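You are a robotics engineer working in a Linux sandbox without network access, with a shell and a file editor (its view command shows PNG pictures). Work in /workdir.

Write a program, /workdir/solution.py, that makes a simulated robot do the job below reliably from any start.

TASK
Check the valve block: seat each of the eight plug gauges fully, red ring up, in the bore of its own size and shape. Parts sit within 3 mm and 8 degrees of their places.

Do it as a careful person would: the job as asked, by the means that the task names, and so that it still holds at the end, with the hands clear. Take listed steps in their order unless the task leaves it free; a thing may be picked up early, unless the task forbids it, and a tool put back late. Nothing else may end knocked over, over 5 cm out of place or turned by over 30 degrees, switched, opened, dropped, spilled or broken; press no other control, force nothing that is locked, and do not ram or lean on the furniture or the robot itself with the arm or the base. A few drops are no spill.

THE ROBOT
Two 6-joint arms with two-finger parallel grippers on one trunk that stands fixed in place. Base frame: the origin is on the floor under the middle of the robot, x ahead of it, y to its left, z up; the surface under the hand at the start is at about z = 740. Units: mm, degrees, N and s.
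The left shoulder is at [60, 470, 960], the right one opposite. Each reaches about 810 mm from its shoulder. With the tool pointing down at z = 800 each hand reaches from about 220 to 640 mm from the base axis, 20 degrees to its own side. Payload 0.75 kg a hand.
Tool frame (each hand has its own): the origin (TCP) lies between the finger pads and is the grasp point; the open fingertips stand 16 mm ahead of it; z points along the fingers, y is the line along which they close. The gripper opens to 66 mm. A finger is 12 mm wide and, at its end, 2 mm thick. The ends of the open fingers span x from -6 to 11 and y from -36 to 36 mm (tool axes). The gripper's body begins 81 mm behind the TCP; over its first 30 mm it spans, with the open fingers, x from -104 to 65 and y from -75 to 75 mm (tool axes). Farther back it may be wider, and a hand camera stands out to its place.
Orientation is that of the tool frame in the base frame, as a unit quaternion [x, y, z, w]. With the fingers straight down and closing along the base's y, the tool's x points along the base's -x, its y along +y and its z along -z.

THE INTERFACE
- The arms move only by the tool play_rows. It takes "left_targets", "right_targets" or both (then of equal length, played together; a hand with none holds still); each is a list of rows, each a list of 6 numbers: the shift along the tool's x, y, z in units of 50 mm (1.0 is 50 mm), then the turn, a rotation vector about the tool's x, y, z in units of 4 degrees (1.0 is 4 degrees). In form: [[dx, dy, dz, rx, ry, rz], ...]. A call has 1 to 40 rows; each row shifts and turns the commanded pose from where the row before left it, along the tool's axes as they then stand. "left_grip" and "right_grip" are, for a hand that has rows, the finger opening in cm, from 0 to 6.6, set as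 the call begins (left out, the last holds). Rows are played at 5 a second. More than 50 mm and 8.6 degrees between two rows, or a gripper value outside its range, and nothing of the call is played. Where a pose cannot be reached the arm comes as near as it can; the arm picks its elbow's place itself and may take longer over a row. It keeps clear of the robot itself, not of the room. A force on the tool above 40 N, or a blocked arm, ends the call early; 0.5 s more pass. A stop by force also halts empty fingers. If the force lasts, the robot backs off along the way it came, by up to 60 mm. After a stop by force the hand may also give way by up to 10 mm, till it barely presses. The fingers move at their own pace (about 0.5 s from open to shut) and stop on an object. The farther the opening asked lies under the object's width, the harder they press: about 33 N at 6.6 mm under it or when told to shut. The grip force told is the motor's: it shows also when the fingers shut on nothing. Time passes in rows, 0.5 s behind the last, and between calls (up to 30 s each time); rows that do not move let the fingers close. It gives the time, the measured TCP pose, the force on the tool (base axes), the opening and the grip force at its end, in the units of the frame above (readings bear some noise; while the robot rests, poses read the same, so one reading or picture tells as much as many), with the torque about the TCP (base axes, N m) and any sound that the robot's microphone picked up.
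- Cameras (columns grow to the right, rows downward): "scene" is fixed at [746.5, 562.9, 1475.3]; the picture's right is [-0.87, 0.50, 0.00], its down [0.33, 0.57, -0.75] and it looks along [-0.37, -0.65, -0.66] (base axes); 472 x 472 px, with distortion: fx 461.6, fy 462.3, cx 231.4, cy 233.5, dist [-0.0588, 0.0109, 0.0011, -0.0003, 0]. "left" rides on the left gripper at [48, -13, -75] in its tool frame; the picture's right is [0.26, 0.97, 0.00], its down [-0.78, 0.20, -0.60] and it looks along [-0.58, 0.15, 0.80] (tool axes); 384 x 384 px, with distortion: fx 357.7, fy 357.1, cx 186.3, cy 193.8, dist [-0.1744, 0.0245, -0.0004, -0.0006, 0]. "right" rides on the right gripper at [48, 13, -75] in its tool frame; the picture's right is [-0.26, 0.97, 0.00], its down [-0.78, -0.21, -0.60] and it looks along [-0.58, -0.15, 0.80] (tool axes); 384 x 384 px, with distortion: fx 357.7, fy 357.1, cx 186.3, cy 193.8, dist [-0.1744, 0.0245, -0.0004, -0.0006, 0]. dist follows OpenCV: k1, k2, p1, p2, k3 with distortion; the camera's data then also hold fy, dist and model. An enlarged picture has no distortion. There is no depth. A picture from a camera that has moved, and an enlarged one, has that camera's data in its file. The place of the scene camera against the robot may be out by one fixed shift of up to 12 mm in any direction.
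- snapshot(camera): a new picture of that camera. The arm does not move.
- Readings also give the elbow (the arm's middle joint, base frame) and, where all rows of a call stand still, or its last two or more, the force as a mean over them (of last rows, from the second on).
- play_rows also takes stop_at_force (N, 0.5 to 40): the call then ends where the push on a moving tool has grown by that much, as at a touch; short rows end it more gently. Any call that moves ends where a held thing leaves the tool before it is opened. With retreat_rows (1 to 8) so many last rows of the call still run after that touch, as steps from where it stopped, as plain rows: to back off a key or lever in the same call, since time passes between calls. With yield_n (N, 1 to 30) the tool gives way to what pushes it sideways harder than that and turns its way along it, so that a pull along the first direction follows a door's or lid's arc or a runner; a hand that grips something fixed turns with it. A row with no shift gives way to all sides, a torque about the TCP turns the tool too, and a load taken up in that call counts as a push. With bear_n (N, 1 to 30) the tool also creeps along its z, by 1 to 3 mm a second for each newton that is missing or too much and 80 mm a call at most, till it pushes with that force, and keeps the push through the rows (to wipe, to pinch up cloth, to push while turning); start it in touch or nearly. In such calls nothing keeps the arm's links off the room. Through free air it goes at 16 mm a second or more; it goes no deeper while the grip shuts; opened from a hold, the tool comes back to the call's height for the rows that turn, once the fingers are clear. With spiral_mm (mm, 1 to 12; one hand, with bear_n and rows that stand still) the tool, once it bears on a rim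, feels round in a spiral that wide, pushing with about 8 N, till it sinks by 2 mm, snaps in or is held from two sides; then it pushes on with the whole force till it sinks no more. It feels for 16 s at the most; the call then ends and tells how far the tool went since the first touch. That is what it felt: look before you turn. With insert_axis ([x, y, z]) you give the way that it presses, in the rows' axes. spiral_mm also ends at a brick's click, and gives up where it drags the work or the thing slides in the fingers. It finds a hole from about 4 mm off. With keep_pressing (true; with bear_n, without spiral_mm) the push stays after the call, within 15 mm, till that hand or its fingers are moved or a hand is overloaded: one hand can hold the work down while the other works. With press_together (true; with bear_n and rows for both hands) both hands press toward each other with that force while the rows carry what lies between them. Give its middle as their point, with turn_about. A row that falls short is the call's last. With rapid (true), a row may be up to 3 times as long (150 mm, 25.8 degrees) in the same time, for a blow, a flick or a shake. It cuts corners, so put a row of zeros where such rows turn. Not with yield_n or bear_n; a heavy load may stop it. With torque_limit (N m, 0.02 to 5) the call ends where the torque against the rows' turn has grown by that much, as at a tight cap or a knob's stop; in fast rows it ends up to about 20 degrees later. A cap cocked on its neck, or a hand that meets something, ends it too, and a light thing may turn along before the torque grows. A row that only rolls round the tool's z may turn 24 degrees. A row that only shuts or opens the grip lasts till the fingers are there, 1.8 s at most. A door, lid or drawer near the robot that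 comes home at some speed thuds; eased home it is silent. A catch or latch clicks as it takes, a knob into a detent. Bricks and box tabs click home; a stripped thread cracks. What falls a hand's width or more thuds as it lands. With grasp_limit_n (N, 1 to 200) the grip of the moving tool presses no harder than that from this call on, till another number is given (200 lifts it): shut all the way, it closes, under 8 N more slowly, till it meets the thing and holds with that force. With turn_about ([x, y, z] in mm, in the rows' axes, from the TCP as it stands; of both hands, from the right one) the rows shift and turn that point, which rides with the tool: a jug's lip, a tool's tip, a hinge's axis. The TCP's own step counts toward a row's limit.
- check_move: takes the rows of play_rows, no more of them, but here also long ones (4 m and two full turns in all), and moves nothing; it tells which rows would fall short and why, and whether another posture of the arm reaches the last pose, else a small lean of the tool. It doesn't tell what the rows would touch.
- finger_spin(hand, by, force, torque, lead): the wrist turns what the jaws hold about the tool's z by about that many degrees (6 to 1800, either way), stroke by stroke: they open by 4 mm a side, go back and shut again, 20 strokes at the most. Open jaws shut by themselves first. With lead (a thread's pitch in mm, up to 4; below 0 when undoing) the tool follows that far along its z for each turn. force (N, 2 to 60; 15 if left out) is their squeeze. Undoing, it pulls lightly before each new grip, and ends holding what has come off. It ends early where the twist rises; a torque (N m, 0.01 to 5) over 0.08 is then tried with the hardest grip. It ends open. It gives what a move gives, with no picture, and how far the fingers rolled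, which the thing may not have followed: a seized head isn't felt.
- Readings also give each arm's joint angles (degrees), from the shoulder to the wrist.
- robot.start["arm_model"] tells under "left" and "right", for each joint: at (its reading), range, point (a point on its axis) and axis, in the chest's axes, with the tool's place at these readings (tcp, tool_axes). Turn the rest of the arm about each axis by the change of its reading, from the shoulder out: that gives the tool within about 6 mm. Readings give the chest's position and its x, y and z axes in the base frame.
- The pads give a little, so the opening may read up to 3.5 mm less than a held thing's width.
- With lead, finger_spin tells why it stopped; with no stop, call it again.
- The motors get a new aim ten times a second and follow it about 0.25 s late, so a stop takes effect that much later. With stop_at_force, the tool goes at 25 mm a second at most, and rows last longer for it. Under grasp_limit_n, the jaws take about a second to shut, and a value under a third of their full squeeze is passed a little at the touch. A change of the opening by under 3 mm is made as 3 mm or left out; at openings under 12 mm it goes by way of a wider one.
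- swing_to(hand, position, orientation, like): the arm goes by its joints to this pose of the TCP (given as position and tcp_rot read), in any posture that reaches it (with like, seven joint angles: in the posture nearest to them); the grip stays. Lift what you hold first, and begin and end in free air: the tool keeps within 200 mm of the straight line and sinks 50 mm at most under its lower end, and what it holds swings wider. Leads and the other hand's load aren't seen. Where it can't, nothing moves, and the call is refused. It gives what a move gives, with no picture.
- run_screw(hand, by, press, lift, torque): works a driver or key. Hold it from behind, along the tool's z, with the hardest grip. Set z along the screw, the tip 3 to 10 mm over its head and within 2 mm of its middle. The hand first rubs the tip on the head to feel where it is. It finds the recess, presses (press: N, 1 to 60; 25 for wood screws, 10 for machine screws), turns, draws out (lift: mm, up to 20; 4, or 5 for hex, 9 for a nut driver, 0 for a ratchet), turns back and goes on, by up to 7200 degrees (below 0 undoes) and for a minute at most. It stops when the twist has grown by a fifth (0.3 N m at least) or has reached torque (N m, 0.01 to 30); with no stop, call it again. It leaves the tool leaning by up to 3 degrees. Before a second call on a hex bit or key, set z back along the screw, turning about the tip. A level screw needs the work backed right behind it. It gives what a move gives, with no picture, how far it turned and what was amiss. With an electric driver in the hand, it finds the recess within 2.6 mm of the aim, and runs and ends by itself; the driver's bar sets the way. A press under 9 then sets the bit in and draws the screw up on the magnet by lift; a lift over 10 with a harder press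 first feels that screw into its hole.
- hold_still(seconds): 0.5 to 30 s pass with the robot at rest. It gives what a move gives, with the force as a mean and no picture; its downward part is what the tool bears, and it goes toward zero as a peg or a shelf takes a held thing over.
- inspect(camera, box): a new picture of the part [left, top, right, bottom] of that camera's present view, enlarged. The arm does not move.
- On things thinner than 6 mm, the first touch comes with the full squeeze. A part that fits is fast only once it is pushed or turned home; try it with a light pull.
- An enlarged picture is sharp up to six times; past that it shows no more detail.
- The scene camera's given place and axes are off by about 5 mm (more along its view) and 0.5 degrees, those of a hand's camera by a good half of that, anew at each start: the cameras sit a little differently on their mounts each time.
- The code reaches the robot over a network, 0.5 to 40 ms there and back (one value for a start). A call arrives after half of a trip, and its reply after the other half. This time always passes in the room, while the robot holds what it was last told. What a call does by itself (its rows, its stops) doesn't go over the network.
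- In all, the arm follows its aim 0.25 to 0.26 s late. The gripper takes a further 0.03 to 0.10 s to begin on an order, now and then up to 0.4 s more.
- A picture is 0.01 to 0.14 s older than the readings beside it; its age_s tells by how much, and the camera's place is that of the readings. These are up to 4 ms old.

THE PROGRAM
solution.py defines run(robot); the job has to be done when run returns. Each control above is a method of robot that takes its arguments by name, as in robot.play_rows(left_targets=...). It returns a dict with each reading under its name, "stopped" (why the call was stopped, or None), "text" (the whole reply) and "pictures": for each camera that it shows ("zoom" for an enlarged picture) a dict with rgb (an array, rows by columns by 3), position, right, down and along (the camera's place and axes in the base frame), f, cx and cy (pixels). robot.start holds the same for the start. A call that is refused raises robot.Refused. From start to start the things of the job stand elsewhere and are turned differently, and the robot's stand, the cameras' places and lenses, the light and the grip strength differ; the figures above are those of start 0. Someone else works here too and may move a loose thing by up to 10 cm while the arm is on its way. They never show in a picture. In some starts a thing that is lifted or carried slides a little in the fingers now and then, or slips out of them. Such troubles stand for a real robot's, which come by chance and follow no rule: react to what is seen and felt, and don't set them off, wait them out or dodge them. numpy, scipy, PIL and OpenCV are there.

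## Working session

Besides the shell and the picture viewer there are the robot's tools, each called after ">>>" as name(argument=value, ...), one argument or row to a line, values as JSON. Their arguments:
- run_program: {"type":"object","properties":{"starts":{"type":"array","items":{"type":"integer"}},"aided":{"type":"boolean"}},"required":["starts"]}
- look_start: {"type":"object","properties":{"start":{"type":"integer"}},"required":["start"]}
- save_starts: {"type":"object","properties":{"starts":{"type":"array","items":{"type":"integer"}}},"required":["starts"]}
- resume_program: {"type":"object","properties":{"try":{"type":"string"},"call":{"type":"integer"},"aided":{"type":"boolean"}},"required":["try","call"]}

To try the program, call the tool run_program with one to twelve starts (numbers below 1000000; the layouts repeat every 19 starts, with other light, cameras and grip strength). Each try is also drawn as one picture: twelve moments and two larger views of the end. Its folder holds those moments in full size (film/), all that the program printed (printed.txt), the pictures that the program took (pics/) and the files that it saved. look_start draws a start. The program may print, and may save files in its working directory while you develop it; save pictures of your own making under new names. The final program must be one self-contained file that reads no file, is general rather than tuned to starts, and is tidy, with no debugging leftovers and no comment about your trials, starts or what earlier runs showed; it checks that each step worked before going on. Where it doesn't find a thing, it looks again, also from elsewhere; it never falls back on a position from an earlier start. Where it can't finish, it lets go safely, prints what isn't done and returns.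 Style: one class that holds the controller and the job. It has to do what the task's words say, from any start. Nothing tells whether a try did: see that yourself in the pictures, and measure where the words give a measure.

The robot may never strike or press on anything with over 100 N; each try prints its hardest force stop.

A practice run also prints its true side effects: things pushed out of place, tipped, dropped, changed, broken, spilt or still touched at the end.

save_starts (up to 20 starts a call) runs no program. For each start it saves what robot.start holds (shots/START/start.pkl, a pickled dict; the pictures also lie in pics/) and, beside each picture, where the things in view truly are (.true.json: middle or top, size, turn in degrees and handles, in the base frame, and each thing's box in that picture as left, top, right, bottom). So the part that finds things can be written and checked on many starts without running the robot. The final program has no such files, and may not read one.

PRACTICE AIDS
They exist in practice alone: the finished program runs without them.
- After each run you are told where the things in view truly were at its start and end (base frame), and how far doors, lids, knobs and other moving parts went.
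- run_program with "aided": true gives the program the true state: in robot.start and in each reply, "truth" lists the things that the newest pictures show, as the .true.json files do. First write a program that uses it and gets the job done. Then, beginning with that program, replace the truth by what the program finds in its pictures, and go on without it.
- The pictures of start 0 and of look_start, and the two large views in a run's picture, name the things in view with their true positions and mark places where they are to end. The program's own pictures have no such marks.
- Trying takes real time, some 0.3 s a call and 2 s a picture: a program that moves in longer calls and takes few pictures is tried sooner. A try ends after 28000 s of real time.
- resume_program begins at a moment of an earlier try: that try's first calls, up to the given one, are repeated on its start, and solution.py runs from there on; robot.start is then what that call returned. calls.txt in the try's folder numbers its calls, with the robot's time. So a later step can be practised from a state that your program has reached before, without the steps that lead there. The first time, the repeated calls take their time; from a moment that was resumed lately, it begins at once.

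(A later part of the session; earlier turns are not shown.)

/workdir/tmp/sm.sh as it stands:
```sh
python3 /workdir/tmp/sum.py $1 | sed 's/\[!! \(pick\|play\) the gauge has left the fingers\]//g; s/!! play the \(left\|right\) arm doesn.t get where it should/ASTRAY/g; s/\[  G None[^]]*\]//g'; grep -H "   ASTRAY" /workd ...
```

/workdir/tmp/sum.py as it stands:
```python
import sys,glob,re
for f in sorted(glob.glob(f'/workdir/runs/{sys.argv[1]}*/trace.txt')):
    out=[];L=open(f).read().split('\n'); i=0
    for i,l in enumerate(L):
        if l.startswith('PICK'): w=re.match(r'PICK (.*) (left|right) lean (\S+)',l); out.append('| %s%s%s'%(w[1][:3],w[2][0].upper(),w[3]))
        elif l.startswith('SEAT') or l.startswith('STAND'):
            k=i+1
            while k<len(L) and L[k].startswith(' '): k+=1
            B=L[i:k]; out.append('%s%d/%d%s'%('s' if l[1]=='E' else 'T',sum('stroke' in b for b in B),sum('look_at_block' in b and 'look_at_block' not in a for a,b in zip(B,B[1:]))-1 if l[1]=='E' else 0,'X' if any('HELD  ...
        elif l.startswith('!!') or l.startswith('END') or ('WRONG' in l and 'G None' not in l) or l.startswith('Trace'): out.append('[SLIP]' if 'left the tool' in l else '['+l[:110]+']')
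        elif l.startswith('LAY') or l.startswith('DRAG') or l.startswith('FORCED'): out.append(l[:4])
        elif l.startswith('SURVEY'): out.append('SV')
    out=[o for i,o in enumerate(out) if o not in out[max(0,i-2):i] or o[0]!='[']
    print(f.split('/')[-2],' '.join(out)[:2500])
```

>>> run_program(
  starts=[43,63,64,65,66,67,68,69,70,71],
  aided=true,
)

```text
start 43: the program ran to its end; ended at 1103 s after 1294 calls; force stops 0; side effects: plug gauge hexagon on the floor; picture: runs/044_start43/film.png
truly, at the start (base frame, mm): square plug gauge middle [570.0, 81.0, 781.0], turned 32.0 degrees; small round plug gauge middle [311.0, -100.0, 781.0], turned -91.0 degrees; triangle plug gauge middle [319.0, 67.0, 781.0], turned -86.0 degrees; large round plug gauge middle [657.0, 10.0, 781.0], turned 13.0 degrees; medium round plug gauge middle [280.0, -141.0, 781.0], turned -168.0 degrees; flat plug gauge middle [628.0, -270.0, 781.0], turned -53.0 degrees; hexagon plug gauge middle [472.0, -377.0, 781.0], turned -11.0 degrees; half round plug gauge middle [557.0, -172.0, 781.0], turned -146.0 degrees; gauge holder middle [458.0, -317.0, 748.0], turned -90.0 degrees; valve block middle [448.0, -162.0, 753.0], turned -90.0 degrees; gauge holder middle [458.0, -7.0, 748.0], turned -90.0 degrees; brown mailer right inner wall middle [390.0, 220.0, 741.0], turned to 0.0 degrees (shut 90.0, open 0.0); brown mailer right wall top middle [390.0, 247.0, 741.0], turned to 0.0 degrees (shut 90.0, open 0.0); brown mailer right front ear middle [314.0, 280.0, 741.0], turned to -0.0 degrees (shut 90.0, open 0.0); brown mailer right outer wall middle [390.0, 275.0, 741.0], turned to -0.0 degrees (shut 90.0, open 0.0); gauge block case middle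 [553.0, 178.0, 752.0], turned -4.0 degrees
truly, at the end (base frame, mm): square plug gauge middle [472.0, -231.0, 789.0], turned -150.0 degrees; small round plug gauge middle [425.0, -185.0, 789.0], turned -112.0 degrees; triangle plug gauge middle [297.0, -60.0, 751.0], turned 1.0 degrees; large round plug gauge middle [425.0, -93.0, 789.0], turned -173.0 degrees; medium round plug gauge middle [471.0, -185.0, 789.0], turned -173.0 degrees; flat plug gauge middle [425.0, -139.0, 789.0], turned -35.0 degrees; hexagon plug gauge middle [596.0, -629.0, 12.0], turned -114.0 degrees; half round plug gauge middle [471.0, -139.0, 789.0], turned 55.0 degrees; brown mailer left front ear middle [314.0, 496.0, 741.0], turned to -0.0 degrees (shut 90.0, open 0.0); brown mailer left inner wall middle [390.0, 556.0, 741.0], turned to 0.0 degrees (shut 90.0, open 0.0); brown mailer left wall top middle [390.0, 529.0, 741.0], turned to 0.0 degrees (shut 90.0, open 0.0); brown mailer left outer wall middle [390.0, 501.0, 741.0], turned to -0.0 degrees (shut 90.0, open 0.0); brown mailer front wall middle [313.0, 388.0, 741.0], turned to 0.0 degrees (shut 90.0, open 0.0); brown mailer left back ear middle [466.0, 496.0, 741.0], turned to 0.0 degrees (shut 90.0, open 0.0); brown mailer middle [390.0, 388.0, 741.0], turned -90.0 degrees; label feeder middle [564.0, 628.0, 777.0], turned -90.0 degrees
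truly, parts that move: brown mailer right inner wall turns from 90 (shut) to 0 (open) degrees: 0 at the start, 0 to 0 on the way, 0 at the end; brown mailer right wall top turns from 90 (shut) to 0 (open) degrees: 0 at the start, 0 to 0 on the way, 0 at the end; brown mailer right front ear turns from 90 (shut) to 0 (open) degrees: -0 at the start, -0 to -0 on the way, -0 at the end; brown mailer right outer wall turns from 90 (shut) to 0 (open) degrees: -0 at the start, -0 to -0 on the way, -0 at the end; brown mailer left front ear turns from 90 (shut) to 0 (open) degrees: -0 at the start, -0 to -0 on the way, -0 at the end; brown mailer left inner wall turns from 90 (shut) to 0 (open) degrees: 0 at the start, 0 to 0 on the way, 0 at the end; brown mailer left wall top turns from 90 (shut) to 0 (open) degrees: 0 at the start, 0 to 0 on the way, 0 at the end; brown mailer left outer wall turns from 90 (shut) to 0 (open) degrees: -0 at the start, -0 to -0 on the way, -0 at the end
Looking again: the right arm was stopped: stopped in row 7 (right hand): the held thing left the tool; the commanded pose is now the measured one
Looking again: the gauge has left the fingers
Looking again: the left arm was stopped: stopped in row 5 (left hand): the held thing left the tool; the commanded pose is now the measured one
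Looking again: the gauge has left the fingers
Looking again: the right arm was stopped: stopped in row 5 (right hand): the held thing left the tool; the commanded pose is now the measured one
Looking again: the gauge has left the fingers
Not seated: triangle, hexagon
END t=1103 c=1294 pictures 609 cpu 158

start 63: the program ran to its end; ended at 554 s after 645 calls; force stops 0; side effects: none; picture: runs/044_start63/film.png
truly, at the start (base frame, mm): square plug gauge middle [345.0, 117.0, 781.0], turned 77.0 degrees; small round plug gauge middle [584.0, 15.0, 781.0], turned -7.0 degrees; triangle plug gauge middle [388.0, 166.0, 781.0], turned 116.0 degrees; large round plug gauge middle [365.0, 60.0, 781.0], turned -157.0 degrees; medium round plug gauge middle [393.0, 4.0, 781.0], turned 92.0 degrees; flat plug gauge middle [701.0, -222.0, 781.0], turned 105.0 degrees; hexagon plug gauge middle [541.0, -280.0, 781.0], turned 58.0 degrees; half round plug gauge middle [643.0, -84.0, 781.0], turned 115.0 degrees; valve block middle [498.0, -62.0, 753.0], turned -90.0 degrees; gauge holder middle [508.0, 93.0, 748.0], turned -90.0 degrees; gauge holder middle [508.0, -217.0, 748.0], turned -90.0 degrees; brown mailer right inner wall middle [440.0, 320.0, 741.0], turned to 0.0 degrees (shut 90.0, open 0.0); brown mailer right wall top middle [440.0, 347.0, 741.0], turned to 0.0 degrees (shut 90.0, open 0.0); brown mailer right front ear middle [364.0, 380.0, 741.0], turned to -0.0 degrees (shut 90.0, open 0.0); brown mailer right outer wall middle [440.0, 375.0, 741.0], turned to -0.0 degrees (shut 90.0, open 0.0); gauge block case middle [603.0, 278.0, 752.0], turned -4.0 degrees
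truly, at the end (base frame, mm): square plug gauge middle [521.0, -131.0, 789.0], turned 30.0 degrees; small round plug gauge middle [475.0, -85.0, 789.0], turned -28.0 degrees; triangle plug gauge middle [521.0, 7.0, 789.0], turned -170.0 degrees; large round plug gauge middle [475.0, 7.0, 789.0], turned -155.0 degrees; medium round plug gauge middle [521.0, -85.0, 789.0], turned 75.0 degrees; flat plug gauge middle [475.0, -39.0, 789.0], turned 145.0 degrees; hexagon plug gauge middle [475.0, -131.0, 789.0], turned 110.0 degrees; half round plug gauge middle [521.0, -39.0, 789.0], turned 55.0 degrees; brown mailer left front ear middle [364.0, 596.0, 741.0], turned to -0.0 degrees (shut 90.0, open 0.0); brown mailer front wall middle [363.0, 488.0, 741.0], turned to 0.0 degrees (shut 90.0, open 0.0); brown mailer left outer wall middle [440.0, 601.0, 741.0], turned to -0.0 degrees (shut 90.0, open 0.0); brown mailer left wall top middle [440.0, 629.0, 741.0], turned to 0.0 degrees (shut 90.0, open 0.0); brown mailer middle [440.0, 488.0, 741.0], turned -90.0 degrees; brown mailer left inner wall middle [440.0, 656.0, 741.0], turned to 0.0 degrees (shut 90.0, open 0.0); brown mailer right front ear middle [364.0, 380.0, 741.0], turned to -0.0 degrees (shut 90.0, open 0.0); brown mailer left back ear middle [516.0, 596.0, 741.0], turned to 0.0 degrees (shut 90.0, open 0.0)
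truly, parts that move: brown mailer right inner wall turns from 90 (shut) to 0 (open) degrees: 0 at the start, 0 to 0 on the way, 0 at the end; brown mailer right wall top turns from 90 (shut) to 0 (open) degrees: 0 at the start, 0 to 0 on the way, 0 at the end; brown mailer right front ear turns from 90 (shut) to 0 (open) degrees: -0 at the start, -0 to -0 on the way, -0 at the end; brown mailer right outer wall turns from 90 (shut) to 0 (open) degrees: -0 at the start, -0 to -0 on the way, -0 at the end; brown mailer left front ear turns from 90 (shut) to 0 (open) degrees: -0 at the start, -0 to -0 on the way, -0 at the end; brown mailer front wall turns from 90 (shut) to 0 (open) degrees: 0 at the start, 0 to 0 on the way, 0 at the end; brown mailer left outer wall turns from 90 (shut) to 0 (open) degrees: -0 at the start, -0 to -0 on the way, -0 at the end; brown mailer left wall top turns from 90 (shut) to 0 (open) degrees: 0 at the start, 0 to 0 on the way, 0 at the end
All eight gauges are seated.
END t=553 c=645 pictures 256 cpu 46

start 64: the program ran to its end; ended at 615 s after 626 calls; force stops 0; side effects: none; picture: runs/044_start64/film.png
truly, at the start (base frame, mm): square plug gauge middle [474.0, 140.0, 781.0], turned 128.0 degrees; small round plug gauge middle [671.0, -17.0, 781.0], turned -18.0 degrees; triangle plug gauge middle [686.0, -180.0, 781.0], turned 45.0 degrees; large round plug gauge middle [373.0, 133.0, 781.0], turned 7.0 degrees; medium round plug gauge middle [585.0, -199.0, 781.0], turned 58.0 degrees; flat plug gauge middle [363.0, -42.0, 781.0], turned -120.0 degrees; hexagon plug gauge middle [352.0, -228.0, 781.0], turned 92.0 degrees; half round plug gauge middle [361.0, -161.0, 781.0], turned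 123.0 degrees; gauge holder middle [508.0, -267.0, 748.0], turned -90.0 degrees; valve block middle [498.0, -112.0, 753.0], turned -90.0 degrees; gauge holder middle [508.0, 43.0, 748.0], turned -90.0 degrees; brown mailer right inner wall middle [440.0, 270.0, 741.0], turned to 0.0 degrees (shut 90.0, open 0.0); brown mailer right front ear middle [364.0, 330.0, 741.0], turned to -0.0 degrees (shut 90.0, open 0.0); brown mailer right wall top middle [440.0, 297.0, 741.0], turned to 0.0 degrees (shut 90.0, open 0.0); vee block middle [813.0, -222.0, 757.0], turned -97.0 degrees
truly, at the end (base frame, mm): square plug gauge middle [521.0, -181.0, 789.0], turned 120.0 degrees; small round plug gauge middle [475.0, -135.0, 789.0], turned 70.0 degrees; triangle plug gauge middle [521.0, -43.0, 789.0], turned 70.0 degrees; large round plug gauge middle [475.0, -43.0, 789.0], turned -123.0 degrees; medium round plug gauge middle [521.0, -135.0, 789.0], turned 74.0 degrees; flat plug gauge middle [475.0, -89.0, 789.0], turned 145.0 degrees; hexagon plug gauge middle [475.0, -181.0, 789.0], turned -130.0 degrees; half round plug gauge middle [521.0, -89.0, 789.0], turned 55.0 degrees; brown mailer front wall middle [363.0, 438.0, 741.0], turned to 0.0 degrees (shut 90.0, open 0.0); brown mailer middle [440.0, 438.0, 741.0], turned -90.0 degrees; brown mailer right front ear middle [364.0, 330.0, 741.0], turned to -0.0 degrees (shut 90.0, open 0.0); brown mailer right outer wall middle [440.0, 325.0, 741.0], turned to -0.0 degrees (shut 90.0, open 0.0); brown mailer left lid wing middle [594.0, 533.0, 741.0], turned to 0.0 degrees (shut 90.0, open 0.0); brown mailer right wall top middle [440.0, 297.0, 741.0], turned to 0.0 degrees (shut 90.0, open 0.0); label feeder middle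 [614.0, 678.0, 777.0], turned -90.0 degrees; brown mailer lid middle [592.0, 438.0, 741.0], turned to -0.0 degrees (shut 90.0, open 0.0)
truly, parts that move: brown mailer right inner wall turns from 90 (shut) to 0 (open) degrees: 0 at the start, 0 to 0 on the way, 0 at the end; brown mailer right front ear turns from 90 (shut) to 0 (open) degrees: -0 at the start, -0 to -0 on the way, -0 at the end; brown mailer right wall top turns from 90 (shut) to 0 (open) degrees: 0 at the start, 0 to 0 on the way, 0 at the end; brown mailer front wall turns from 90 (shut) to 0 (open) degrees: 0 at the start, 0 to 0 on the way, 0 at the end; brown mailer right outer wall turns from 90 (shut) to 0 (open) degrees: -0 at the start, -0 to -0 on the way, -0 at the end; brown mailer left lid wing turns from 90 (shut) to 0 (open) degrees: 0 at the start, 0 to 0 on the way, 0 at the end; brown mailer lid turns from 90 (shut) to 0 (open) degrees: -0 at the start, -0 to -0 on the way, -0 at the end; brown mailer right back ear turns from 90 (shut) to 0 (open) degrees: 0 at the start, 0 to 0 on the way, 0 at the end
Looking again: the left arm was stopped: stopped in row 5 (left hand): the held thing left the tool; the commanded pose is now the measured one
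Looking again: the gauge has left the fingers
Looking again: the left arm doesn't get where it should
All eight gauges are seated.
END t=615 c=626 pictures 248 cpu 69

start 65: the program ran to its end; ended at 471 s after 504 calls; force stops 0; side effects: none; picture: runs/044_start65/film.png
truly, at the start (base frame, mm): square plug gauge middle [253.0, 36.0, 781.0], turned 41.0 degrees; small round plug gauge middle [629.0, 159.0, 781.0], turned -69.0 degrees; triangle plug gauge middle [425.0, 291.0, 781.0], turned -68.0 degrees; large round plug gauge middle [317.0, 134.0, 781.0], turned -165.0 degrees; medium round plug gauge middle [303.0, -163.0, 781.0], turned 61.0 degrees; flat plug gauge middle [629.0, 22.0, 781.0], turned -94.0 degrees; hexagon plug gauge middle [306.0, -38.0, 781.0], turned 158.0 degrees; half round plug gauge middle [557.0, -149.0, 781.0], turned 40.0 degrees; gauge holder middle [408.0, -117.0, 748.0], turned -90.0 degrees; valve block middle [398.0, 38.0, 753.0], turned -90.0 degrees; gauge holder middle [408.0, 193.0, 748.0], turned -90.0 degrees; vee block middle [713.0, -72.0, 757.0], turned -97.0 degrees
truly, at the end (base frame, mm): square plug gauge middle [421.0, -31.0, 789.0], turned -60.0 degrees; small round plug gauge middle [375.0, 15.0, 789.0], turned -100.0 degrees; triangle plug gauge middle [421.0, 107.0, 789.0], turned -50.0 degrees; large round plug gauge middle [375.0, 107.0, 789.0], turned 60.0 degrees; medium round plug gauge middle [421.0, 15.0, 789.0], turned 59.0 degrees; flat plug gauge middle [375.0, 61.0, 789.0], turned 145.0 degrees; hexagon plug gauge middle [375.0, -31.0, 789.0], turned 170.0 degrees; half round plug gauge middle [421.0, 61.0, 789.0], turned 55.0 degrees; brown mailer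 front wall middle [263.0, 588.0, 741.0], turned to 0.0 degrees (shut 90.0, open 0.0); brown mailer right front ear middle [264.0, 480.0, 741.0], turned to -0.0 degrees (shut 90.0, open 0.0); brown mailer right outer wall middle [340.0, 475.0, 741.0], turned to -0.0 degrees (shut 90.0, open 0.0); brown mailer right wall top middle [340.0, 447.0, 741.0], turned to 0.0 degrees (shut 90.0, open 0.0); brown mailer right back ear middle [416.0, 480.0, 741.0], turned to 0.0 degrees (shut 90.0, open 0.0); brown mailer right inner wall middle [340.0, 420.0, 741.0], turned to 0.0 degrees (shut 90.0, open 0.0); gauge block case middle [503.0, 378.0, 752.0], turned -4.0 degrees; brown mailer tuck flap middle [564.0, 588.0, 741.0], turned to -0.0 degrees (shut 90.0, open 0.0)
truly, parts that move: brown mailer front wall turns from 90 (shut) to 0 (open) degrees: 0 at the start, 0 to 0 on the way, 0 at the end; brown mailer right front ear turns from 90 (shut) to 0 (open) degrees: -0 at the start, -0 to -0 on the way, -0 at the end; brown mailer right outer wall turns from 90 (shut) to 0 (open) degrees: -0 at the start, -0 to -0 on the way, -0 at the end; brown mailer right wall top turns from 90 (shut) to 0 (open) degrees: 0 at the start, 0 to 0 on the way, 0 at the end; brown mailer right back ear turns from 90 (shut) to 0 (open) degrees: 0 at the start, 0 to 0 on the way, 0 at the end; brown mailer right inner wall turns from 90 (shut) to 0 (open) degrees: 0 at the start, 0 to 0 on the way, 0 at the end; brown mailer tuck flap turns from 90 (shut) to 0 (open) degrees: -0 at the start, -0 to -0 on the way, -0 at the end; brown mailer back wall turns from 90 (shut) to 0 (open) degrees: -0 at the start, -0 to -0 on the way, -0 at the end
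All eight gauges are seated.
END t=471 c=504 pictures 209 cpu 51

start 66: the program ran to its end; ended at 446 s after 481 calls; force stops 0; side effects: none; picture: runs/044_start66/film.png
truly, at the start (base frame, mm): square plug gauge middle [541.0, -179.0, 781.0], turned 133.0 degrees; small round plug gauge middle [332.0, -22.0, 781.0], turned -43.0 degrees; triangle plug gauge middle [523.0, 130.0, 781.0], turned 95.0 degrees; large round plug gauge middle [374.0, 125.0, 781.0], turned -53.0 degrees; medium round plug gauge middle [297.0, -199.0, 781.0], turned -117.0 degrees; flat plug gauge middle [318.0, -332.0, 781.0], turned 0.0 degrees; hexagon plug gauge middle [652.0, -128.0, 781.0], turned -112.0 degrees; half round plug gauge middle [325.0, -70.0, 781.0], turned 115.0 degrees; gauge holder middle [458.0, 43.0, 748.0], turned -90.0 degrees; gauge holder middle [458.0, -267.0, 748.0], turned -90.0 degrees; valve block middle [448.0, -112.0, 753.0], turned -90.0 degrees; brown mailer right inner wall middle [390.0, 270.0, 741.0], turned to 0.0 degrees (shut 90.0, open 0.0); brown mailer right wall top middle [390.0, 297.0, 741.0], turned to 0.0 degrees (shut 90.0, open 0.0); gauge block case middle [553.0, 228.0, 752.0], turned -4.0 degrees; brown mailer right outer wall middle [390.0, 325.0, 741.0], turned to -0.0 degrees (shut 90.0, open 0.0); brown mailer right front ear middle [314.0, 330.0, 741.0], turned to -0.0 degrees (shut 90.0, open 0.0)
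truly, at the end (base frame, mm): square plug gauge middle [471.0, -181.0, 789.0], turned 120.0 degrees; small round plug gauge middle [425.0, -135.0, 789.0], turned -57.0 degrees; triangle plug gauge middle [471.0, -43.0, 789.0], turned 70.0 degrees; large round plug gauge middle [425.0, -43.0, 789.0], turned -64.0 degrees; medium round plug gauge middle [471.0, -135.0, 789.0], turned -127.0 degrees; flat plug gauge middle [425.0, -89.0, 789.0], turned 145.0 degrees; hexagon plug gauge middle [425.0, -181.0, 789.0], turned 170.0 degrees; half round plug gauge middle [471.0, -89.0, 789.0], turned 55.0 degrees; brown mailer front wall middle [313.0, 438.0, 741.0], turned to 0.0 degrees (shut 90.0, open 0.0); brown mailer middle [390.0, 438.0, 741.0], turned -90.0 degrees; brown mailer back wall middle [467.0, 438.0, 741.0], turned to -0.0 degrees (shut 90.0, open 0.0); brown mailer right front ear middle [314.0, 330.0, 741.0], turned to -0.0 degrees (shut 90.0, open 0.0); brown mailer right outer wall middle [390.0, 325.0, 741.0], turned to -0.0 degrees (shut 90.0, open 0.0); brown mailer lid middle [542.0, 438.0, 741.0], turned to -0.0 degrees (shut 90.0, open 0.0); brown mailer right wall top middle [390.0, 297.0, 741.0], turned to 0.0 degrees (shut 90.0, open 0.0); brown mailer right back ear middle [466.0, 330.0, 741.0], turned to 0.0 degrees (shut 90.0, open 0.0)
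truly, parts that move: brown mailer right inner wall turns from 90 (shut) to 0 (open) degrees: 0 at the start, 0 to 0 on the way, 0 at the end; brown mailer right wall top turns from 90 (shut) to 0 (open) degrees: 0 at the start, 0 to 0 on the way, 0 at the end; brown mailer right outer wall turns from 90 (shut) to 0 (open) degrees: -0 at the start, -0 to -0 on the way, -0 at the end; brown mailer right front ear turns from 90 (shut) to 0 (open) degrees: -0 at the start, -0 to -0 on the way, -0 at the end; brown mailer front wall turns from 90 (shut) to 0 (open) degrees: 0 at the start, 0 to 0 on the way, 0 at the end; brown mailer back wall turns from 90 (shut) to 0 (open) degrees: -0 at the start, -0 to -0 on the way, -0 at the end; brown mailer lid turns from 90 (shut) to 0 (open) degrees: -0 at the start, -0 to -0 on the way, -0 at the end; brown mailer right back ear turns from 90 (shut) to 0 (open) degrees: 0 at the start, 0 to 0 on the way, 0 at the end
All eight gauges are seated.
END t=446 c=481 pictures 211 cpu 57

start 67: the program ran to its end; ended at 475 s after 475 calls; force stops 0; side effects: none; picture: runs/044_start67/film.png
truly, at the start (base frame, mm): square plug gauge middle [464.0, 103.0, 781.0], turned 14.0 degrees; small round plug gauge middle [298.0, -111.0, 781.0], turned 150.0 degrees; triangle plug gauge middle [564.0, -160.0, 781.0], turned -151.0 degrees; large round plug gauge middle [308.0, -5.0, 781.0], turned -23.0 degrees; medium round plug gauge middle [395.0, -315.0, 781.0], turned 163.0 degrees; flat plug gauge middle [531.0, -75.0, 781.0], turned 76.0 degrees; hexagon plug gauge middle [346.0, -146.0, 781.0], turned 76.0 degrees; half round plug gauge middle [633.0, -289.0, 781.0], turned -164.0 degrees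; gauge holder middle [458.0, 43.0, 748.0], turned -90.0 degrees; gauge holder middle [458.0, -267.0, 748.0], turned -90.0 degrees; valve block middle [448.0, -112.0, 753.0], turned -90.0 degrees; brown mailer right inner wall middle [390.0, 270.0, 741.0], turned to 0.0 degrees (shut 90.0, open 0.0); brown mailer right wall top middle [390.0, 297.0, 741.0], turned to 0.0 degrees (shut 90.0, open 0.0); gauge block case middle [553.0, 228.0, 752.0], turned -4.0 degrees; brown mailer right outer wall middle [390.0, 325.0, 741.0], turned to -0.0 degrees (shut 90.0, open 0.0); brown mailer right back ear middle [466.0, 330.0, 741.0], turned to 0.0 degrees (shut 90.0, open 0.0)
truly, at the end (base frame, mm): square plug gauge middle [471.0, -181.0, 789.0], turned 30.0 degrees; small round plug gauge middle [425.0, -135.0, 789.0], turned 129.0 degrees; triangle plug gauge middle [471.0, -43.0, 789.0], turned -170.0 degrees; large round plug gauge middle [425.0, -43.0, 789.0], turned -27.0 degrees; medium round plug gauge middle [471.0, -135.0, 789.0], turned 108.0 degrees; flat plug gauge middle [425.0, -89.0, 789.0], turned 145.0 degrees; hexagon plug gauge middle [425.0, -181.0, 789.0], turned -70.0 degrees; half round plug gauge middle [471.0, -89.0, 789.0], turned 55.0 degrees; brown mailer left front ear middle [314.0, 546.0, 741.0], turned to -0.0 degrees (shut 90.0, open 0.0); brown mailer left outer wall middle [390.0, 551.0, 741.0], turned to -0.0 degrees (shut 90.0, open 0.0); brown mailer left wall top middle [390.0, 579.0, 741.0], turned to 0.0 degrees (shut 90.0, open 0.0); brown mailer left inner wall middle [390.0, 606.0, 741.0], turned to 0.0 degrees (shut 90.0, open 0.0); brown mailer front wall middle [313.0, 438.0, 741.0], turned to 0.0 degrees (shut 90.0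, open 0.0); brown mailer middle [390.0, 438.0, 741.0], turned -90.0 degrees; brown mailer left back ear middle [466.0, 546.0, 741.0], turned to 0.0 degrees (shut 90.0, open 0.0); brown mailer back wall middle [467.0, 438.0, 741.0], turned to -0.0 degrees (shut 90.0, open 0.0)
truly, parts that move: brown mailer right inner wall turns from 90 (shut) to 0 (open) degrees: 0 at the start, 0 to 0 on the way, 0 at the end; brown mailer right wall top turns from 90 (shut) to 0 (open) degrees: 0 at the start, 0 to 0 on the way, 0 at the end; brown mailer right outer wall turns from 90 (shut) to 0 (open) degrees: -0 at the start, -0 to -0 on the way, -0 at the end; brown mailer right back ear turns from 90 (shut) to 0 (open) degrees: 0 at the start, 0 to 0 on the way, 0 at the end; brown mailer left outer wall turns from 90 (shut) to 0 (open) degrees: -0 at the start, -0 to -0 on the way, -0 at the end; brown mailer back wall turns from 90 (shut) to 0 (open) degrees: -0 at the start, -0 to -0 on the way, -0 at the end; brown mailer left lid wing turns from 90 (shut) to 0 (open) degrees: 0 at the start, 0 to 0 on the way, 0 at the end; brown mailer lid turns from 90 (shut) to 0 (open) degrees: -0 at the start, -0 to -0 on the way, -0 at the end
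All eight gauges are seated.
END t=475 c=475 pictures 203 cpu 58

start 68: the program ran to its end; ended at 420 s after 500 calls; force stops 0; side effects: none; picture: runs/044_start68/film.png
truly, at the start (base frame, mm): square plug gauge middle [353.0, -228.0, 781.0], turned -133.0 degrees; small round plug gauge middle [293.0, -108.0, 781.0], turned 131.0 degrees; triangle plug gauge middle [315.0, 62.0, 781.0], turned -66.0 degrees; large round plug gauge middle [433.0, 114.0, 781.0], turned 108.0 degrees; medium round plug gauge middle [295.0, -311.0, 781.0], turned 18.0 degrees; flat plug gauge middle [570.0, -189.0, 781.0], turned 34.0 degrees; hexagon plug gauge middle [678.0, -284.0, 781.0], turned 152.0 degrees; half round plug gauge middle [356.0, -173.0, 781.0], turned -177.0 degrees; gauge holder middle [458.0, -7.0, 748.0], turned -90.0 degrees; valve block middle [448.0, -162.0, 753.0], turned -90.0 degrees; gauge holder middle [458.0, -317.0, 748.0], turned -90.0 degrees; brown mailer right inner wall middle [390.0, 220.0, 741.0], turned to 0.0 degrees (shut 90.0, open 0.0); brown mailer right wall top middle [390.0, 247.0, 741.0], turned to 0.0 degrees (shut 90.0, open 0.0); gauge block case middle [553.0, 178.0, 752.0], turned -4.0 degrees; brown mailer right outer wall middle [390.0, 275.0, 741.0], turned to -0.0 degrees (shut 90.0, open 0.0); brown mailer right front ear middle [314.0, 280.0, 741.0], turned to -0.0 degrees (shut 90.0, open 0.0)
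truly, at the end (base frame, mm): square plug gauge middle [471.0, -231.0, 789.0], turned -150.0 degrees; small round plug gauge middle [425.0, -185.0, 789.0], turned 120.0 degrees; triangle plug gauge middle [471.0, -93.0, 789.0], turned -50.0 degrees; large round plug gauge middle [425.0, -93.0, 789.0], turned 97.0 degrees; medium round plug gauge middle [471.0, -185.0, 789.0], turned 21.0 degrees; flat plug gauge middle [425.0, -139.0, 789.0], turned 145.0 degrees; hexagon plug gauge middle [425.0, -231.0, 789.0], turned 170.0 degrees; half round plug gauge middle [471.0, -139.0, 789.0], turned 55.0 degrees; brown mailer left front ear middle [314.0, 496.0, 741.0], turned to -0.0 degrees (shut 90.0, open 0.0); brown mailer left inner wall middle [390.0, 556.0, 741.0], turned to 0.0 degrees (shut 90.0, open 0.0); brown mailer left wall top middle [390.0, 529.0, 741.0], turned to 0.0 degrees (shut 90.0, open 0.0); brown mailer left outer wall middle [390.0, 501.0, 741.0], turned to -0.0 degrees (shut 90.0, open 0.0); brown mailer front wall middle [313.0, 388.0, 741.0], turned to 0.0 degrees (shut 90.0, open 0.0); brown mailer left back ear middle [466.0, 496.0, 741.0], turned to 0.0 degrees (shut 90.0, open 0.0); brown mailer middle [390.0, 388.0, 741.0], turned -90.0 degrees; label feeder middle [564.0, 628.0, 777.0], turned -90.0 degrees
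truly, parts that move: brown mailer right inner wall turns from 90 (shut) to 0 (open) degrees: 0 at the start, 0 to 0 on the way, 0 at the end; brown mailer right wall top turns from 90 (shut) to 0 (open) degrees: 0 at the start, 0 to 0 on the way, 0 at the end; brown mailer right outer wall turns from 90 (shut) to 0 (open) degrees: -0 at the start, -0 to -0 on the way, -0 at the end; brown mailer right front ear turns from 90 (shut) to 0 (open) degrees: -0 at the start, -0 to -0 on the way, -0 at the end; brown mailer left front ear turns from 90 (shut) to 0 (open) degrees: -0 at the start, -0 to -0 on the way, -0 at the end; brown mailer left inner wall turns from 90 (shut) to 0 (open) degrees: 0 at the start, 0 to 0 on the way, 0 at the end; brown mailer left wall top turns from 90 (shut) to 0 (open) degrees: 0 at the start, 0 to 0 on the way, 0 at the end; brown mailer left outer wall turns from 90 (shut) to 0 (open) degrees: -0 at the start, -0 to -0 on the way, -0 at the end
All eight gauges are seated.
END t=420 c=500 pictures 219 cpu 32

start 69: the program ran to its end; ended at 530 s after 558 calls; force stops 0; side effects: none; picture: runs/044_start69/film.png
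truly, at the start (base frame, mm): square plug gauge middle [371.0, 258.0, 781.0], turned 59.0 degrees; small round plug gauge middle [550.0, -14.0, 781.0], turned 92.0 degrees; triangle plug gauge middle [340.0, 6.0, 781.0], turned 82.0 degrees; large round plug gauge middle [591.0, 297.0, 781.0], turned 173.0 degrees; medium round plug gauge middle [616.0, 94.0, 781.0], turned -29.0 degrees; flat plug gauge middle [610.0, 38.0, 781.0], turned -81.0 degrees; hexagon plug gauge middle [325.0, -47.0, 781.0], turned 47.0 degrees; half round plug gauge middle [303.0, 147.0, 781.0], turned -123.0 degrees; gauge holder middle [458.0, -117.0, 748.0], turned -90.0 degrees; gauge holder middle [458.0, 193.0, 748.0], turned -90.0 degrees; valve block middle [448.0, 38.0, 753.0], turned -90.0 degrees; brown mailer right inner wall middle [390.0, 420.0, 741.0], turned to 0.0 degrees (shut 90.0, open 0.0); gauge block case middle [553.0, 378.0, 752.0], turned -4.0 degrees; brown mailer right wall top middle [390.0, 447.0, 741.0], turned to 0.0 degrees (shut 90.0, open 0.0); brown mailer right outer wall middle [390.0, 475.0, 741.0], turned to -0.0 degrees (shut 90.0, open 0.0); brown mailer right back ear middle [466.0, 480.0, 741.0], turned to 0.0 degrees (shut 90.0, open 0.0)
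truly, at the end (base frame, mm): square plug gauge middle [471.0, -31.0, 789.0], turned -60.0 degrees; small round plug gauge middle [425.0, 15.0, 789.0], turned 112.0 degrees; triangle plug gauge middle [471.0, 107.0, 789.0], turned 70.0 degrees; large round plug gauge middle [425.0, 107.0, 789.0], turned 142.0 degrees; medium round plug gauge middle [471.0, 15.0, 789.0], turned -46.0 degrees; flat plug gauge middle [425.0, 61.0, 789.0], turned 145.0 degrees; hexagon plug gauge middle [425.0, -31.0, 789.0], turned 50.0 degrees; half round plug gauge middle [471.0, 61.0, 789.0], turned 55.0 degrees; brown mailer front wall middle [313.0, 588.0, 741.0], turned to 0.0 degrees (shut 90.0, open 0.0); brown mailer right front ear middle [314.0, 480.0, 741.0], turned to -0.0 degrees (shut 90.0, open 0.0); brown mailer middle [390.0, 588.0, 741.0], turned -90.0 degrees; brown mailer left front ear middle [314.0, 696.0, 741.0], turned to -0.0 degrees (shut 90.0, open 0.0); brown mailer right outer wall middle [390.0, 475.0, 741.0], turned to -0.0 degrees (shut 90.0, open 0.0); brown mailer right wall top middle [390.0, 447.0, 741.0], turned to 0.0 degrees (shut 90.0, open 0.0); brown mailer left outer wall middle [390.0, 701.0, 741.0], turned to -0.0 degrees (shut 90.0, open 0.0); brown mailer back wall middle [467.0, 588.0, 741.0], turned to -0.0 degrees (shut 90.0, open 0.0)
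truly, parts that move: brown mailer right inner wall turns from 90 (shut) to 0 (open) degrees: 0 at the start, 0 to 0 on the way, 0 at the end; brown mailer right wall top turns from 90 (shut) to 0 (open) degrees: 0 at the start, 0 to 0 on the way, 0 at the end; brown mailer right outer wall turns from 90 (shut) to 0 (open) degrees: -0 at the start, -0 to -0 on the way, -0 at the end; brown mailer right back ear turns from 90 (shut) to 0 (open) degrees: 0 at the start, 0 to 0 on the way, 0 at the end; brown mailer front wall turns from 90 (shut) to 0 (open) degrees: 0 at the start, 0 to 0 on the way, 0 at the end; brown mailer right front ear turns from 90 (shut) to 0 (open) degrees: -0 at the start, -0 to -0 on the way, -0 at the end; brown mailer left front ear turns from 90 (shut) to 0 (open) degrees: -0 at the start, -0 to -0 on the way, -0 at the end; brown mailer left outer wall turns from 90 (shut) to 0 (open) degrees: -0 at the start, -0 to -0 on the way, -0 at the end
All eight gauges are seated.
END t=530 c=558 pictures 224 cpu 51

start 70: the program ran to its end; ended at 576 s after 576 calls; force stops 0; side effects: plug gauge hexagon on the floor; picture: runs/044_start70/film.png
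truly, at the start (base frame, mm): square plug gauge middle [559.0, 232.0, 781.0], turned 133.0 degrees; small round plug gauge middle [359.0, -81.0, 781.0], turned 8.0 degrees; triangle plug gauge middle [341.0, -24.0, 781.0], turned 95.0 degrees; large round plug gauge middle [621.0, -152.0, 781.0], turned -97.0 degrees; medium round plug gauge middle [614.0, -214.0, 781.0], turned -46.0 degrees; flat plug gauge middle [614.0, -103.0, 781.0], turned 136.0 degrees; hexagon plug gauge middle [398.0, -236.0, 781.0], turned -103.0 degrees; half round plug gauge middle [298.0, -210.0, 781.0], turned -100.0 degrees; gauge holder middle [458.0, 143.0, 748.0], turned -90.0 degrees; gauge holder middle [458.0, -167.0, 748.0], turned -90.0 degrees; valve block middle [448.0, -12.0, 753.0], turned -90.0 degrees; brown mailer right inner wall middle [390.0, 370.0, 741.0], turned to 0.0 degrees (shut 90.0, open 0.0); brown mailer right wall top middle [390.0, 397.0, 741.0], turned to 0.0 degrees (shut 90.0, open 0.0); gauge block case middle [553.0, 328.0, 752.0], turned -4.0 degrees; brown mailer right outer wall middle [390.0, 425.0, 741.0], turned to -0.0 degrees (shut 90.0, open 0.0); brown mailer right front ear middle [314.0, 430.0, 741.0], turned to -0.0 degrees (shut 90.0, open 0.0)
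truly, at the end (base frame, mm): square plug gauge middle [471.0, -81.0, 789.0], turned 30.0 degrees; small round plug gauge middle [425.0, -35.0, 789.0], turned -12.0 degrees; triangle plug gauge middle [471.0, 57.0, 789.0], turned 70.0 degrees; large round plug gauge middle [425.0, 57.0, 789.0], turned -85.0 degrees; medium round plug gauge middle [471.0, -35.0, 789.0], turned -28.0 degrees; flat plug gauge middle [425.0, 11.0, 789.0], turned 145.0 degrees; hexagon plug gauge middle [862.0, -362.0, 12.0], turned -57.0 degrees; half round plug gauge middle [471.0, 11.0, 789.0], turned 55.0 degrees; brown mailer front wall middle [313.0, 538.0, 741.0], turned to 0.0 degrees (shut 90.0, open 0.0); brown mailer middle [390.0, 538.0, 741.0], turned -90.0 degrees; brown mailer right front ear middle [314.0, 430.0, 741.0], turned to -0.0 degrees (shut 90.0, open 0.0); brown mailer back wall middle [467.0, 538.0, 741.0], turned to -0.0 degrees (shut 90.0, open 0.0); brown mailer right outer wall middle [390.0, 425.0, 741.0], turned to -0.0 degrees (shut 90.0, open 0.0); brown mailer right wall top middle [390.0, 397.0, 741.0], turned to 0.0 degrees (shut 90.0, open 0.0); brown mailer right back ear middle [466.0, 430.0, 741.0], turned to 0.0 degrees (shut 90.0, open 0.0); brown mailer right inner wall middle [390.0, 370.0, 741.0], turned to 0.0 degrees (shut 90.0, open 0.0)
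truly, parts that move: brown mailer right inner wall turns from 90 (shut) to 0 (open) degrees: 0 at the start, 0 to 0 on the way, 0 at the end; brown mailer right wall top turns from 90 (shut) to 0 (open) degrees: 0 at the start, 0 to 0 on the way, 0 at the end; brown mailer right outer wall turns from 90 (shut) to 0 (open) degrees: -0 at the start, -0 to -0 on the way, -0 at the end; brown mailer right front ear turns from 90 (shut) to 0 (open) degrees: -0 at the start, -0 to -0 on the way, -0 at the end; brown mailer front wall turns from 90 (shut) to 0 (open) degrees: 0 at the start, 0 to 0 on the way, 0 at the end; brown mailer back wall turns from 90 (shut) to 0 (open) degrees: -0 at the start, -0 to -0 on the way, -0 at the end; brown mailer right back ear turns from 90 (shut) to 0 (open) degrees: 0 at the start, 0 to 0 on the way, 0 at the end; brown mailer right lid wing turns from 90 (shut) to 0 (open) degrees: 0 at the start, 0 to 0 on the way, 0 at the end
Looking again: the left arm was stopped: stopped in row 5 (left hand): the held thing left the tool; the commanded pose is now the measured one
Looking again: the gauge has left the fingers
Looking again: the left arm doesn't get where it should
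Looking again: the right arm was stopped: stopped in row 7 (right hand): the held thing left the tool; the commanded pose is now the measured one
Looking again: the gauge has left the fingers
Not seated: hexagon
END t=576 c=576 pictures 252 cpu 65

start 71: the program ran to its end; ended at 529 s after 502 calls; force stops 0; side effects: none; picture: runs/044_start71/film.png
truly, at the start (base frame, mm): square plug gauge middle [281.0, -90.0, 781.0], turned 97.0 degrees; small round plug gauge middle [348.0, 234.0, 781.0], turned -174.0 degrees; triangle plug gauge middle [610.0, 130.0, 781.0], turned 39.0 degrees; large round plug gauge middle [489.0, -13.0, 781.0], turned -174.0 degrees; medium round plug gauge middle [281.0, 16.0, 781.0], turned 41.0 degrees; flat plug gauge middle [618.0, -65.0, 781.0], turned -161.0 degrees; hexagon plug gauge middle [269.0, -226.0, 781.0], turned -147.0 degrees; half round plug gauge middle [561.0, 47.0, 781.0], turned 60.0 degrees; gauge holder middle [408.0, -167.0, 748.0], turned -90.0 degrees; valve block middle [398.0, -12.0, 753.0], turned -90.0 degrees; gauge holder middle [408.0, 143.0, 748.0], turned -90.0 degrees; brown mailer right inner wall middle [340.0, 370.0, 741.0], turned to 0.0 degrees (shut 90.0, open 0.0); vee block middle [713.0, -122.0, 757.0], turned -97.0 degrees; brown mailer right wall top middle [340.0, 397.0, 741.0], turned to 0.0 degrees (shut 90.0, open 0.0)
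truly, at the end (base frame, mm): square plug gauge middle [421.0, -81.0, 789.0], turned -60.0 degrees; small round plug gauge middle [375.0, -35.0, 789.0], turned -179.0 degrees; triangle plug gauge middle [421.0, 57.0, 789.0], turned -50.0 degrees; large round plug gauge middle [375.0, 57.0, 789.0], turned -162.0 degrees; medium round plug gauge middle [421.0, -35.0, 789.0], turned 24.0 degrees; flat plug gauge middle [375.0, 11.0, 789.0], turned 145.0 degrees; hexagon plug gauge middle [375.0, -81.0, 789.0], turned -10.0 degrees; half round plug gauge middle [421.0, 11.0, 789.0], turned 55.0 degrees; brown mailer middle [340.0, 538.0, 741.0], turned -90.0 degrees; brown mailer front wall middle [263.0, 538.0, 741.0], turned to 0.0 degrees (shut 90.0, open 0.0); brown mailer left front ear middle [264.0, 646.0, 741.0], turned to -0.0 degrees (shut 90.0, open 0.0); brown mailer left outer wall middle [340.0, 651.0, 741.0], turned to -0.0 degrees (shut 90.0, open 0.0); brown mailer back wall middle [417.0, 538.0, 741.0], turned to -0.0 degrees (shut 90.0, open 0.0); brown mailer left wall top middle [340.0, 679.0, 741.0], turned to 0.0 degrees (shut 90.0, open 0.0); brown mailer right front ear middle [264.0, 430.0, 741.0], turned to -0.0 degrees (shut 90.0, open 0.0); brown mailer right outer wall middle [340.0, 425.0, 741.0], turned to -0.0 degrees (shut 90.0, open 0.0)
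truly, parts that move: brown mailer right inner wall turns from 90 (shut) to 0 (open) degrees: 0 at the start, 0 to 0 on the way, 0 at the end; brown mailer right wall top turns from 90 (shut) to 0 (open) degrees: 0 at the start, 0 to 0 on the way, 0 at the end; brown mailer front wall turns from 90 (shut) to 0 (open) degrees: 0 at the start, 0 to 0 on the way, 0 at the end; brown mailer left front ear turns from 90 (shut) to 0 (open) degrees: -0 at the start, -0 to -0 on the way, -0 at the end; brown mailer left outer wall turns from 90 (shut) to 0 (open) degrees: -0 at the start, -0 to -0 on the way, -0 at the end; brown mailer back wall turns from 90 (shut) to 0 (open) degrees: -0 at the start, -0 to -0 on the way, -0 at the end; brown mailer left wall top turns from 90 (shut) to 0 (open) degrees: 0 at the start, 0 to 0 on the way, 0 at the end; brown mailer left back ear turns from 90 (shut) to 0 (open) degrees: 0 at the start, 0 to 0 on the way, 0 at the end
Looking again: the gauge's tip finds no table
All eight gauges are seated.
END t=528 c=502 pictures 214 cpu 54
```

```bash
cd /workdir/tmp; ./sm.sh 044; grep -B14 -A3 "finds no table" ../runs/044_start71/trace.txt | cut -c1-150; grep "G None" ../runs/044_start43/trace.txt | tail -3 | cut -c1-120
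```

```text
044_start43 SV | halR20 s2/1 | flaR20 s2/1 | smaR5 s3/1 | medR0 s2/1 | triR20 s6/2 | hexR5 [SLIP]  SV [  G hexagon [ 416.9 -190.3  798. ] tilt 0 margin 0.79 truth WRONG small round [-21.1  -0.4   9. ] yaw 0 tilt 0] | squL37 [SLIP]  SV [  G hexagon [461. -85. 807.] tilt 0 margin 0.38 truth WRONG triangle [-23.   12.9  18. ] yaw -31 tilt 0] | hexR20 | squL37 T2/0 | squR5 s2/1 | larL56 T2/0 | larR20 s2/1 | hexR5 s8/6X s8/6X T2/0 | hexR20 s8/6X T2/0 | hexR10 s8/6X s8/6X T2/0 | hexR10 [SLIP]  SV | NonR-105 LAY  SV SV [END t=1103 c=1294 pictures 609 cpu 158]
044_start63 SV | halR45 T2/0 | halR25 s6/2 | medR20 s5/2 | smaL45 T2/0 | triL25 s8/4 | squR25 s6/5 | flaR30 s2/1 | smaR15 s2/1 | hexR10 s2/1 | larL25 s4/1 SV [END t=553 c=645 pictures 256 cpu 46]
044_start64 SV | halR20 s2/1 | smaR56 T2/0 | medR20 s4/1 | triR45 T2/0 | triR25 s3/1 | flaR15 s2/1 | smaR10 s2/1 | hexR0 s2/1 | larL30 s3/1 | squL10 T0/0 [SLIP]  SV [ASTRAY] SV | NonL65 T2/0 SV | squL20 T2/0 | squR10 s2/1 SV [END t=615 c=626 pictures 248 cpu 69]
044_start65 SV | halR25 s3/2 | medR20 s3/1 | squR15 s7/3 | smaL25 s3/1 | triL0 s2/1 | larL5 s2/1 | hexR10 s2/1 | flaL52 T2/0 | flaL5 s3/1 SV [END t=471 c=504 pictures 209 cpu 51]
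044_start66 SV | triL30 s2/1 | halR15 s3/1 | medR15 s2/1 | smaR5 s2/1 | squR15 s2/1 | flaR5 s2/1 | larL25 s6/4 | hexR45 T2/0 | hexR10 s2/1 SV [END t=446 c=481 pictures 211 cpu 57]
044_start67 SV | triR20 s3/1 | flaR25 s4/1 | halR25 T2/0 | halR10 s3/1 | smaR5 s2/1 | hexR5 s2/1 | larR20 s3/1 | medR5 s2/1 | squL10 T2/0 | squR0 s2/1 SV [END t=475 c=475 pictures 203 cpu 58]
044_start68 SV | triR20 s7/5 | flaR20 s3/1 | medR5 s2/1 | smaR15 s2/1 | squR0 s6/2 | halR5 s3/2 | hexR25 s2/1 | larL30 s4/1 SV [END t=420 c=500 pictures 219 cpu 32]
044_start69 SV | squL25 s10/6X s2/1 | medL30 s2/1 | halL20 s3/1 | smaR30 s3/1 | triL10 s3/1 | larL15 s4/1 | hexR20 s3/1 | flaL45 T2/0 | flaL10 s3/1 SV [END t=530 c=558 pictures 224 cpu 51]
044_start70 SV | halR25 s3/1 | medR20 s4/2 | triL20 s2/1 | larR30 s3/1 | flaR25 s5/1 | smaR15 s2/1 | squL10 T0/0 [SLIP]  SV [ASTRAY] SV | NonL72 T2/0 SV | squL5 T2/0 | squR15 s2/1 | hexR10 [SLIP]  SV SV [END t=576 c=576 pictures 252 cpu 65]
044_start71 SV | halL25 s6/2 | medR20 s4/1 | larR25 s2/1 | squR10 s3/2 | smaL20 s4/1 | hexR10 s2/1 | triL25 s3/1 | flaR45 T1/0 [!! stand the gauge's tip finds no table] SV T2/0 | flaR20 s3/1 SV [END t=528 c=502 pictures 214 cpu 54]
044_start64/trace.txt:   ASTRAY from [-58.5  38.1  76.2   3.   55.6 -28.7] aim [-0.   0.8  0.4  0.1  0.3  0. ] goal [-58.5  36.2  74.8   2.8  58.8 -28.4] rows [array([-0. , -1.6, -0.4, -0.2, -0.1,  0.1])] end [-0.  -1.6 -0.4 -0.3 -0.1  0.4] trim [ 0.  -0.1 -0.1 -0.1 -0.1  0.1] roll 0.0 [-2.6, 3.5, 1.6]
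044_start70/trace.txt:   ASTRAY from [ -61.4   36.1   79.7    4.1   71.  -148.6] aim [-0.   0.8  0.4 -0.1 -0.3  0. ] goal [ -61.4   34.2   78.5    4.    74.1 -148.3] rows [array([ 0. , -1.4, -0.2, -0. , -0.2, -0.2])] end [ 0.  -1.4 -0.3 -0.2  0.1  0.2] trim [ 0.1 -0.1 -0.1 -0.2  0.1  0. ] roll 0.0 [-3.8, 6.4, -0.8]
    #211 rate_kinds half round n228 s0.60 c0.79 [ 0.1  0.2  0.   0.2 -0.1  3.9]
    #212 look_at_gauge None n50 s0.94 c0.94 [-0.1 -0.2  0.1 -0.2  0.3 -0. ]
    #213 look_at_gauge flat n143 s0.84 c0.92 [ 0.1  0.1  0.1  0.  -0.  -0.4]
    #214 look_at_gauge None n103 s0.88 c0.88 [-0.5  0.2 -0.2 -0.  -0.1 -0. ]
    #215 look_at_gauge flat n210 s0.87 c0.87 [-0.1 -0.   0.1 -0.   0.2 -0. ]
    play 399 5 push   gap 22.3
    #216 measure_grip flat n177 s0.90 c0.90 [ 0.2  0.4 -0.3  0.9  0.   0.4]
STAND flat [ 264.3 -306.3  740. ] t=427 c=401
    play 404 5 free tip [-1.9 -1.  22.9 -0.3  0.1  0.1]  
    #217 measure_grip flat n179 s0.85 c0.85 [ 0.2 -0.   0.1 -0.1  0.2 -0.2]
    play 409 1 stroke tip [-0.2  0.9  7.4  0.2  0.1 -0.2]  
    play 410 4 push tip [-0.7  1.3 -4.1  0.3  0.1  0.1]  
    play 411 2 push tip [ 0.6  3.1 -8.3  0.8 -0.2  0.3]  
    play 412 3 push tip [  0.1   2.  -13.6   0.4  -0.2   0. ]  
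!! stand the gauge's tip finds no table
    play 413 5 push tip [ -0.1   2.  -13.9   0.4  -0.1   0. ]  gap 22.3
SURVEY t=446 c=413
    #218 find_block block n548 s0.55 c0.59 [-0.2  0.2 -0.6  0.2  0.2 -0. ]
  G None [309.2 -61.7 754.3] tilt 89 margin 0.00 truth WRONG triangle [-0.7  3.1  3.3] yaw -9 tilt 90
  G None [314.4 -67.4 757.5] tilt 92 margin 0.00 truth WRONG triangle [ 4.4 -2.5  6.5] yaw 56 tilt 90
  G None [309.  -61.6 754.2] tilt 90 margin 0.00 truth WRONG triangle [-1.   3.2  3.2] yaw -10 tilt 90
```

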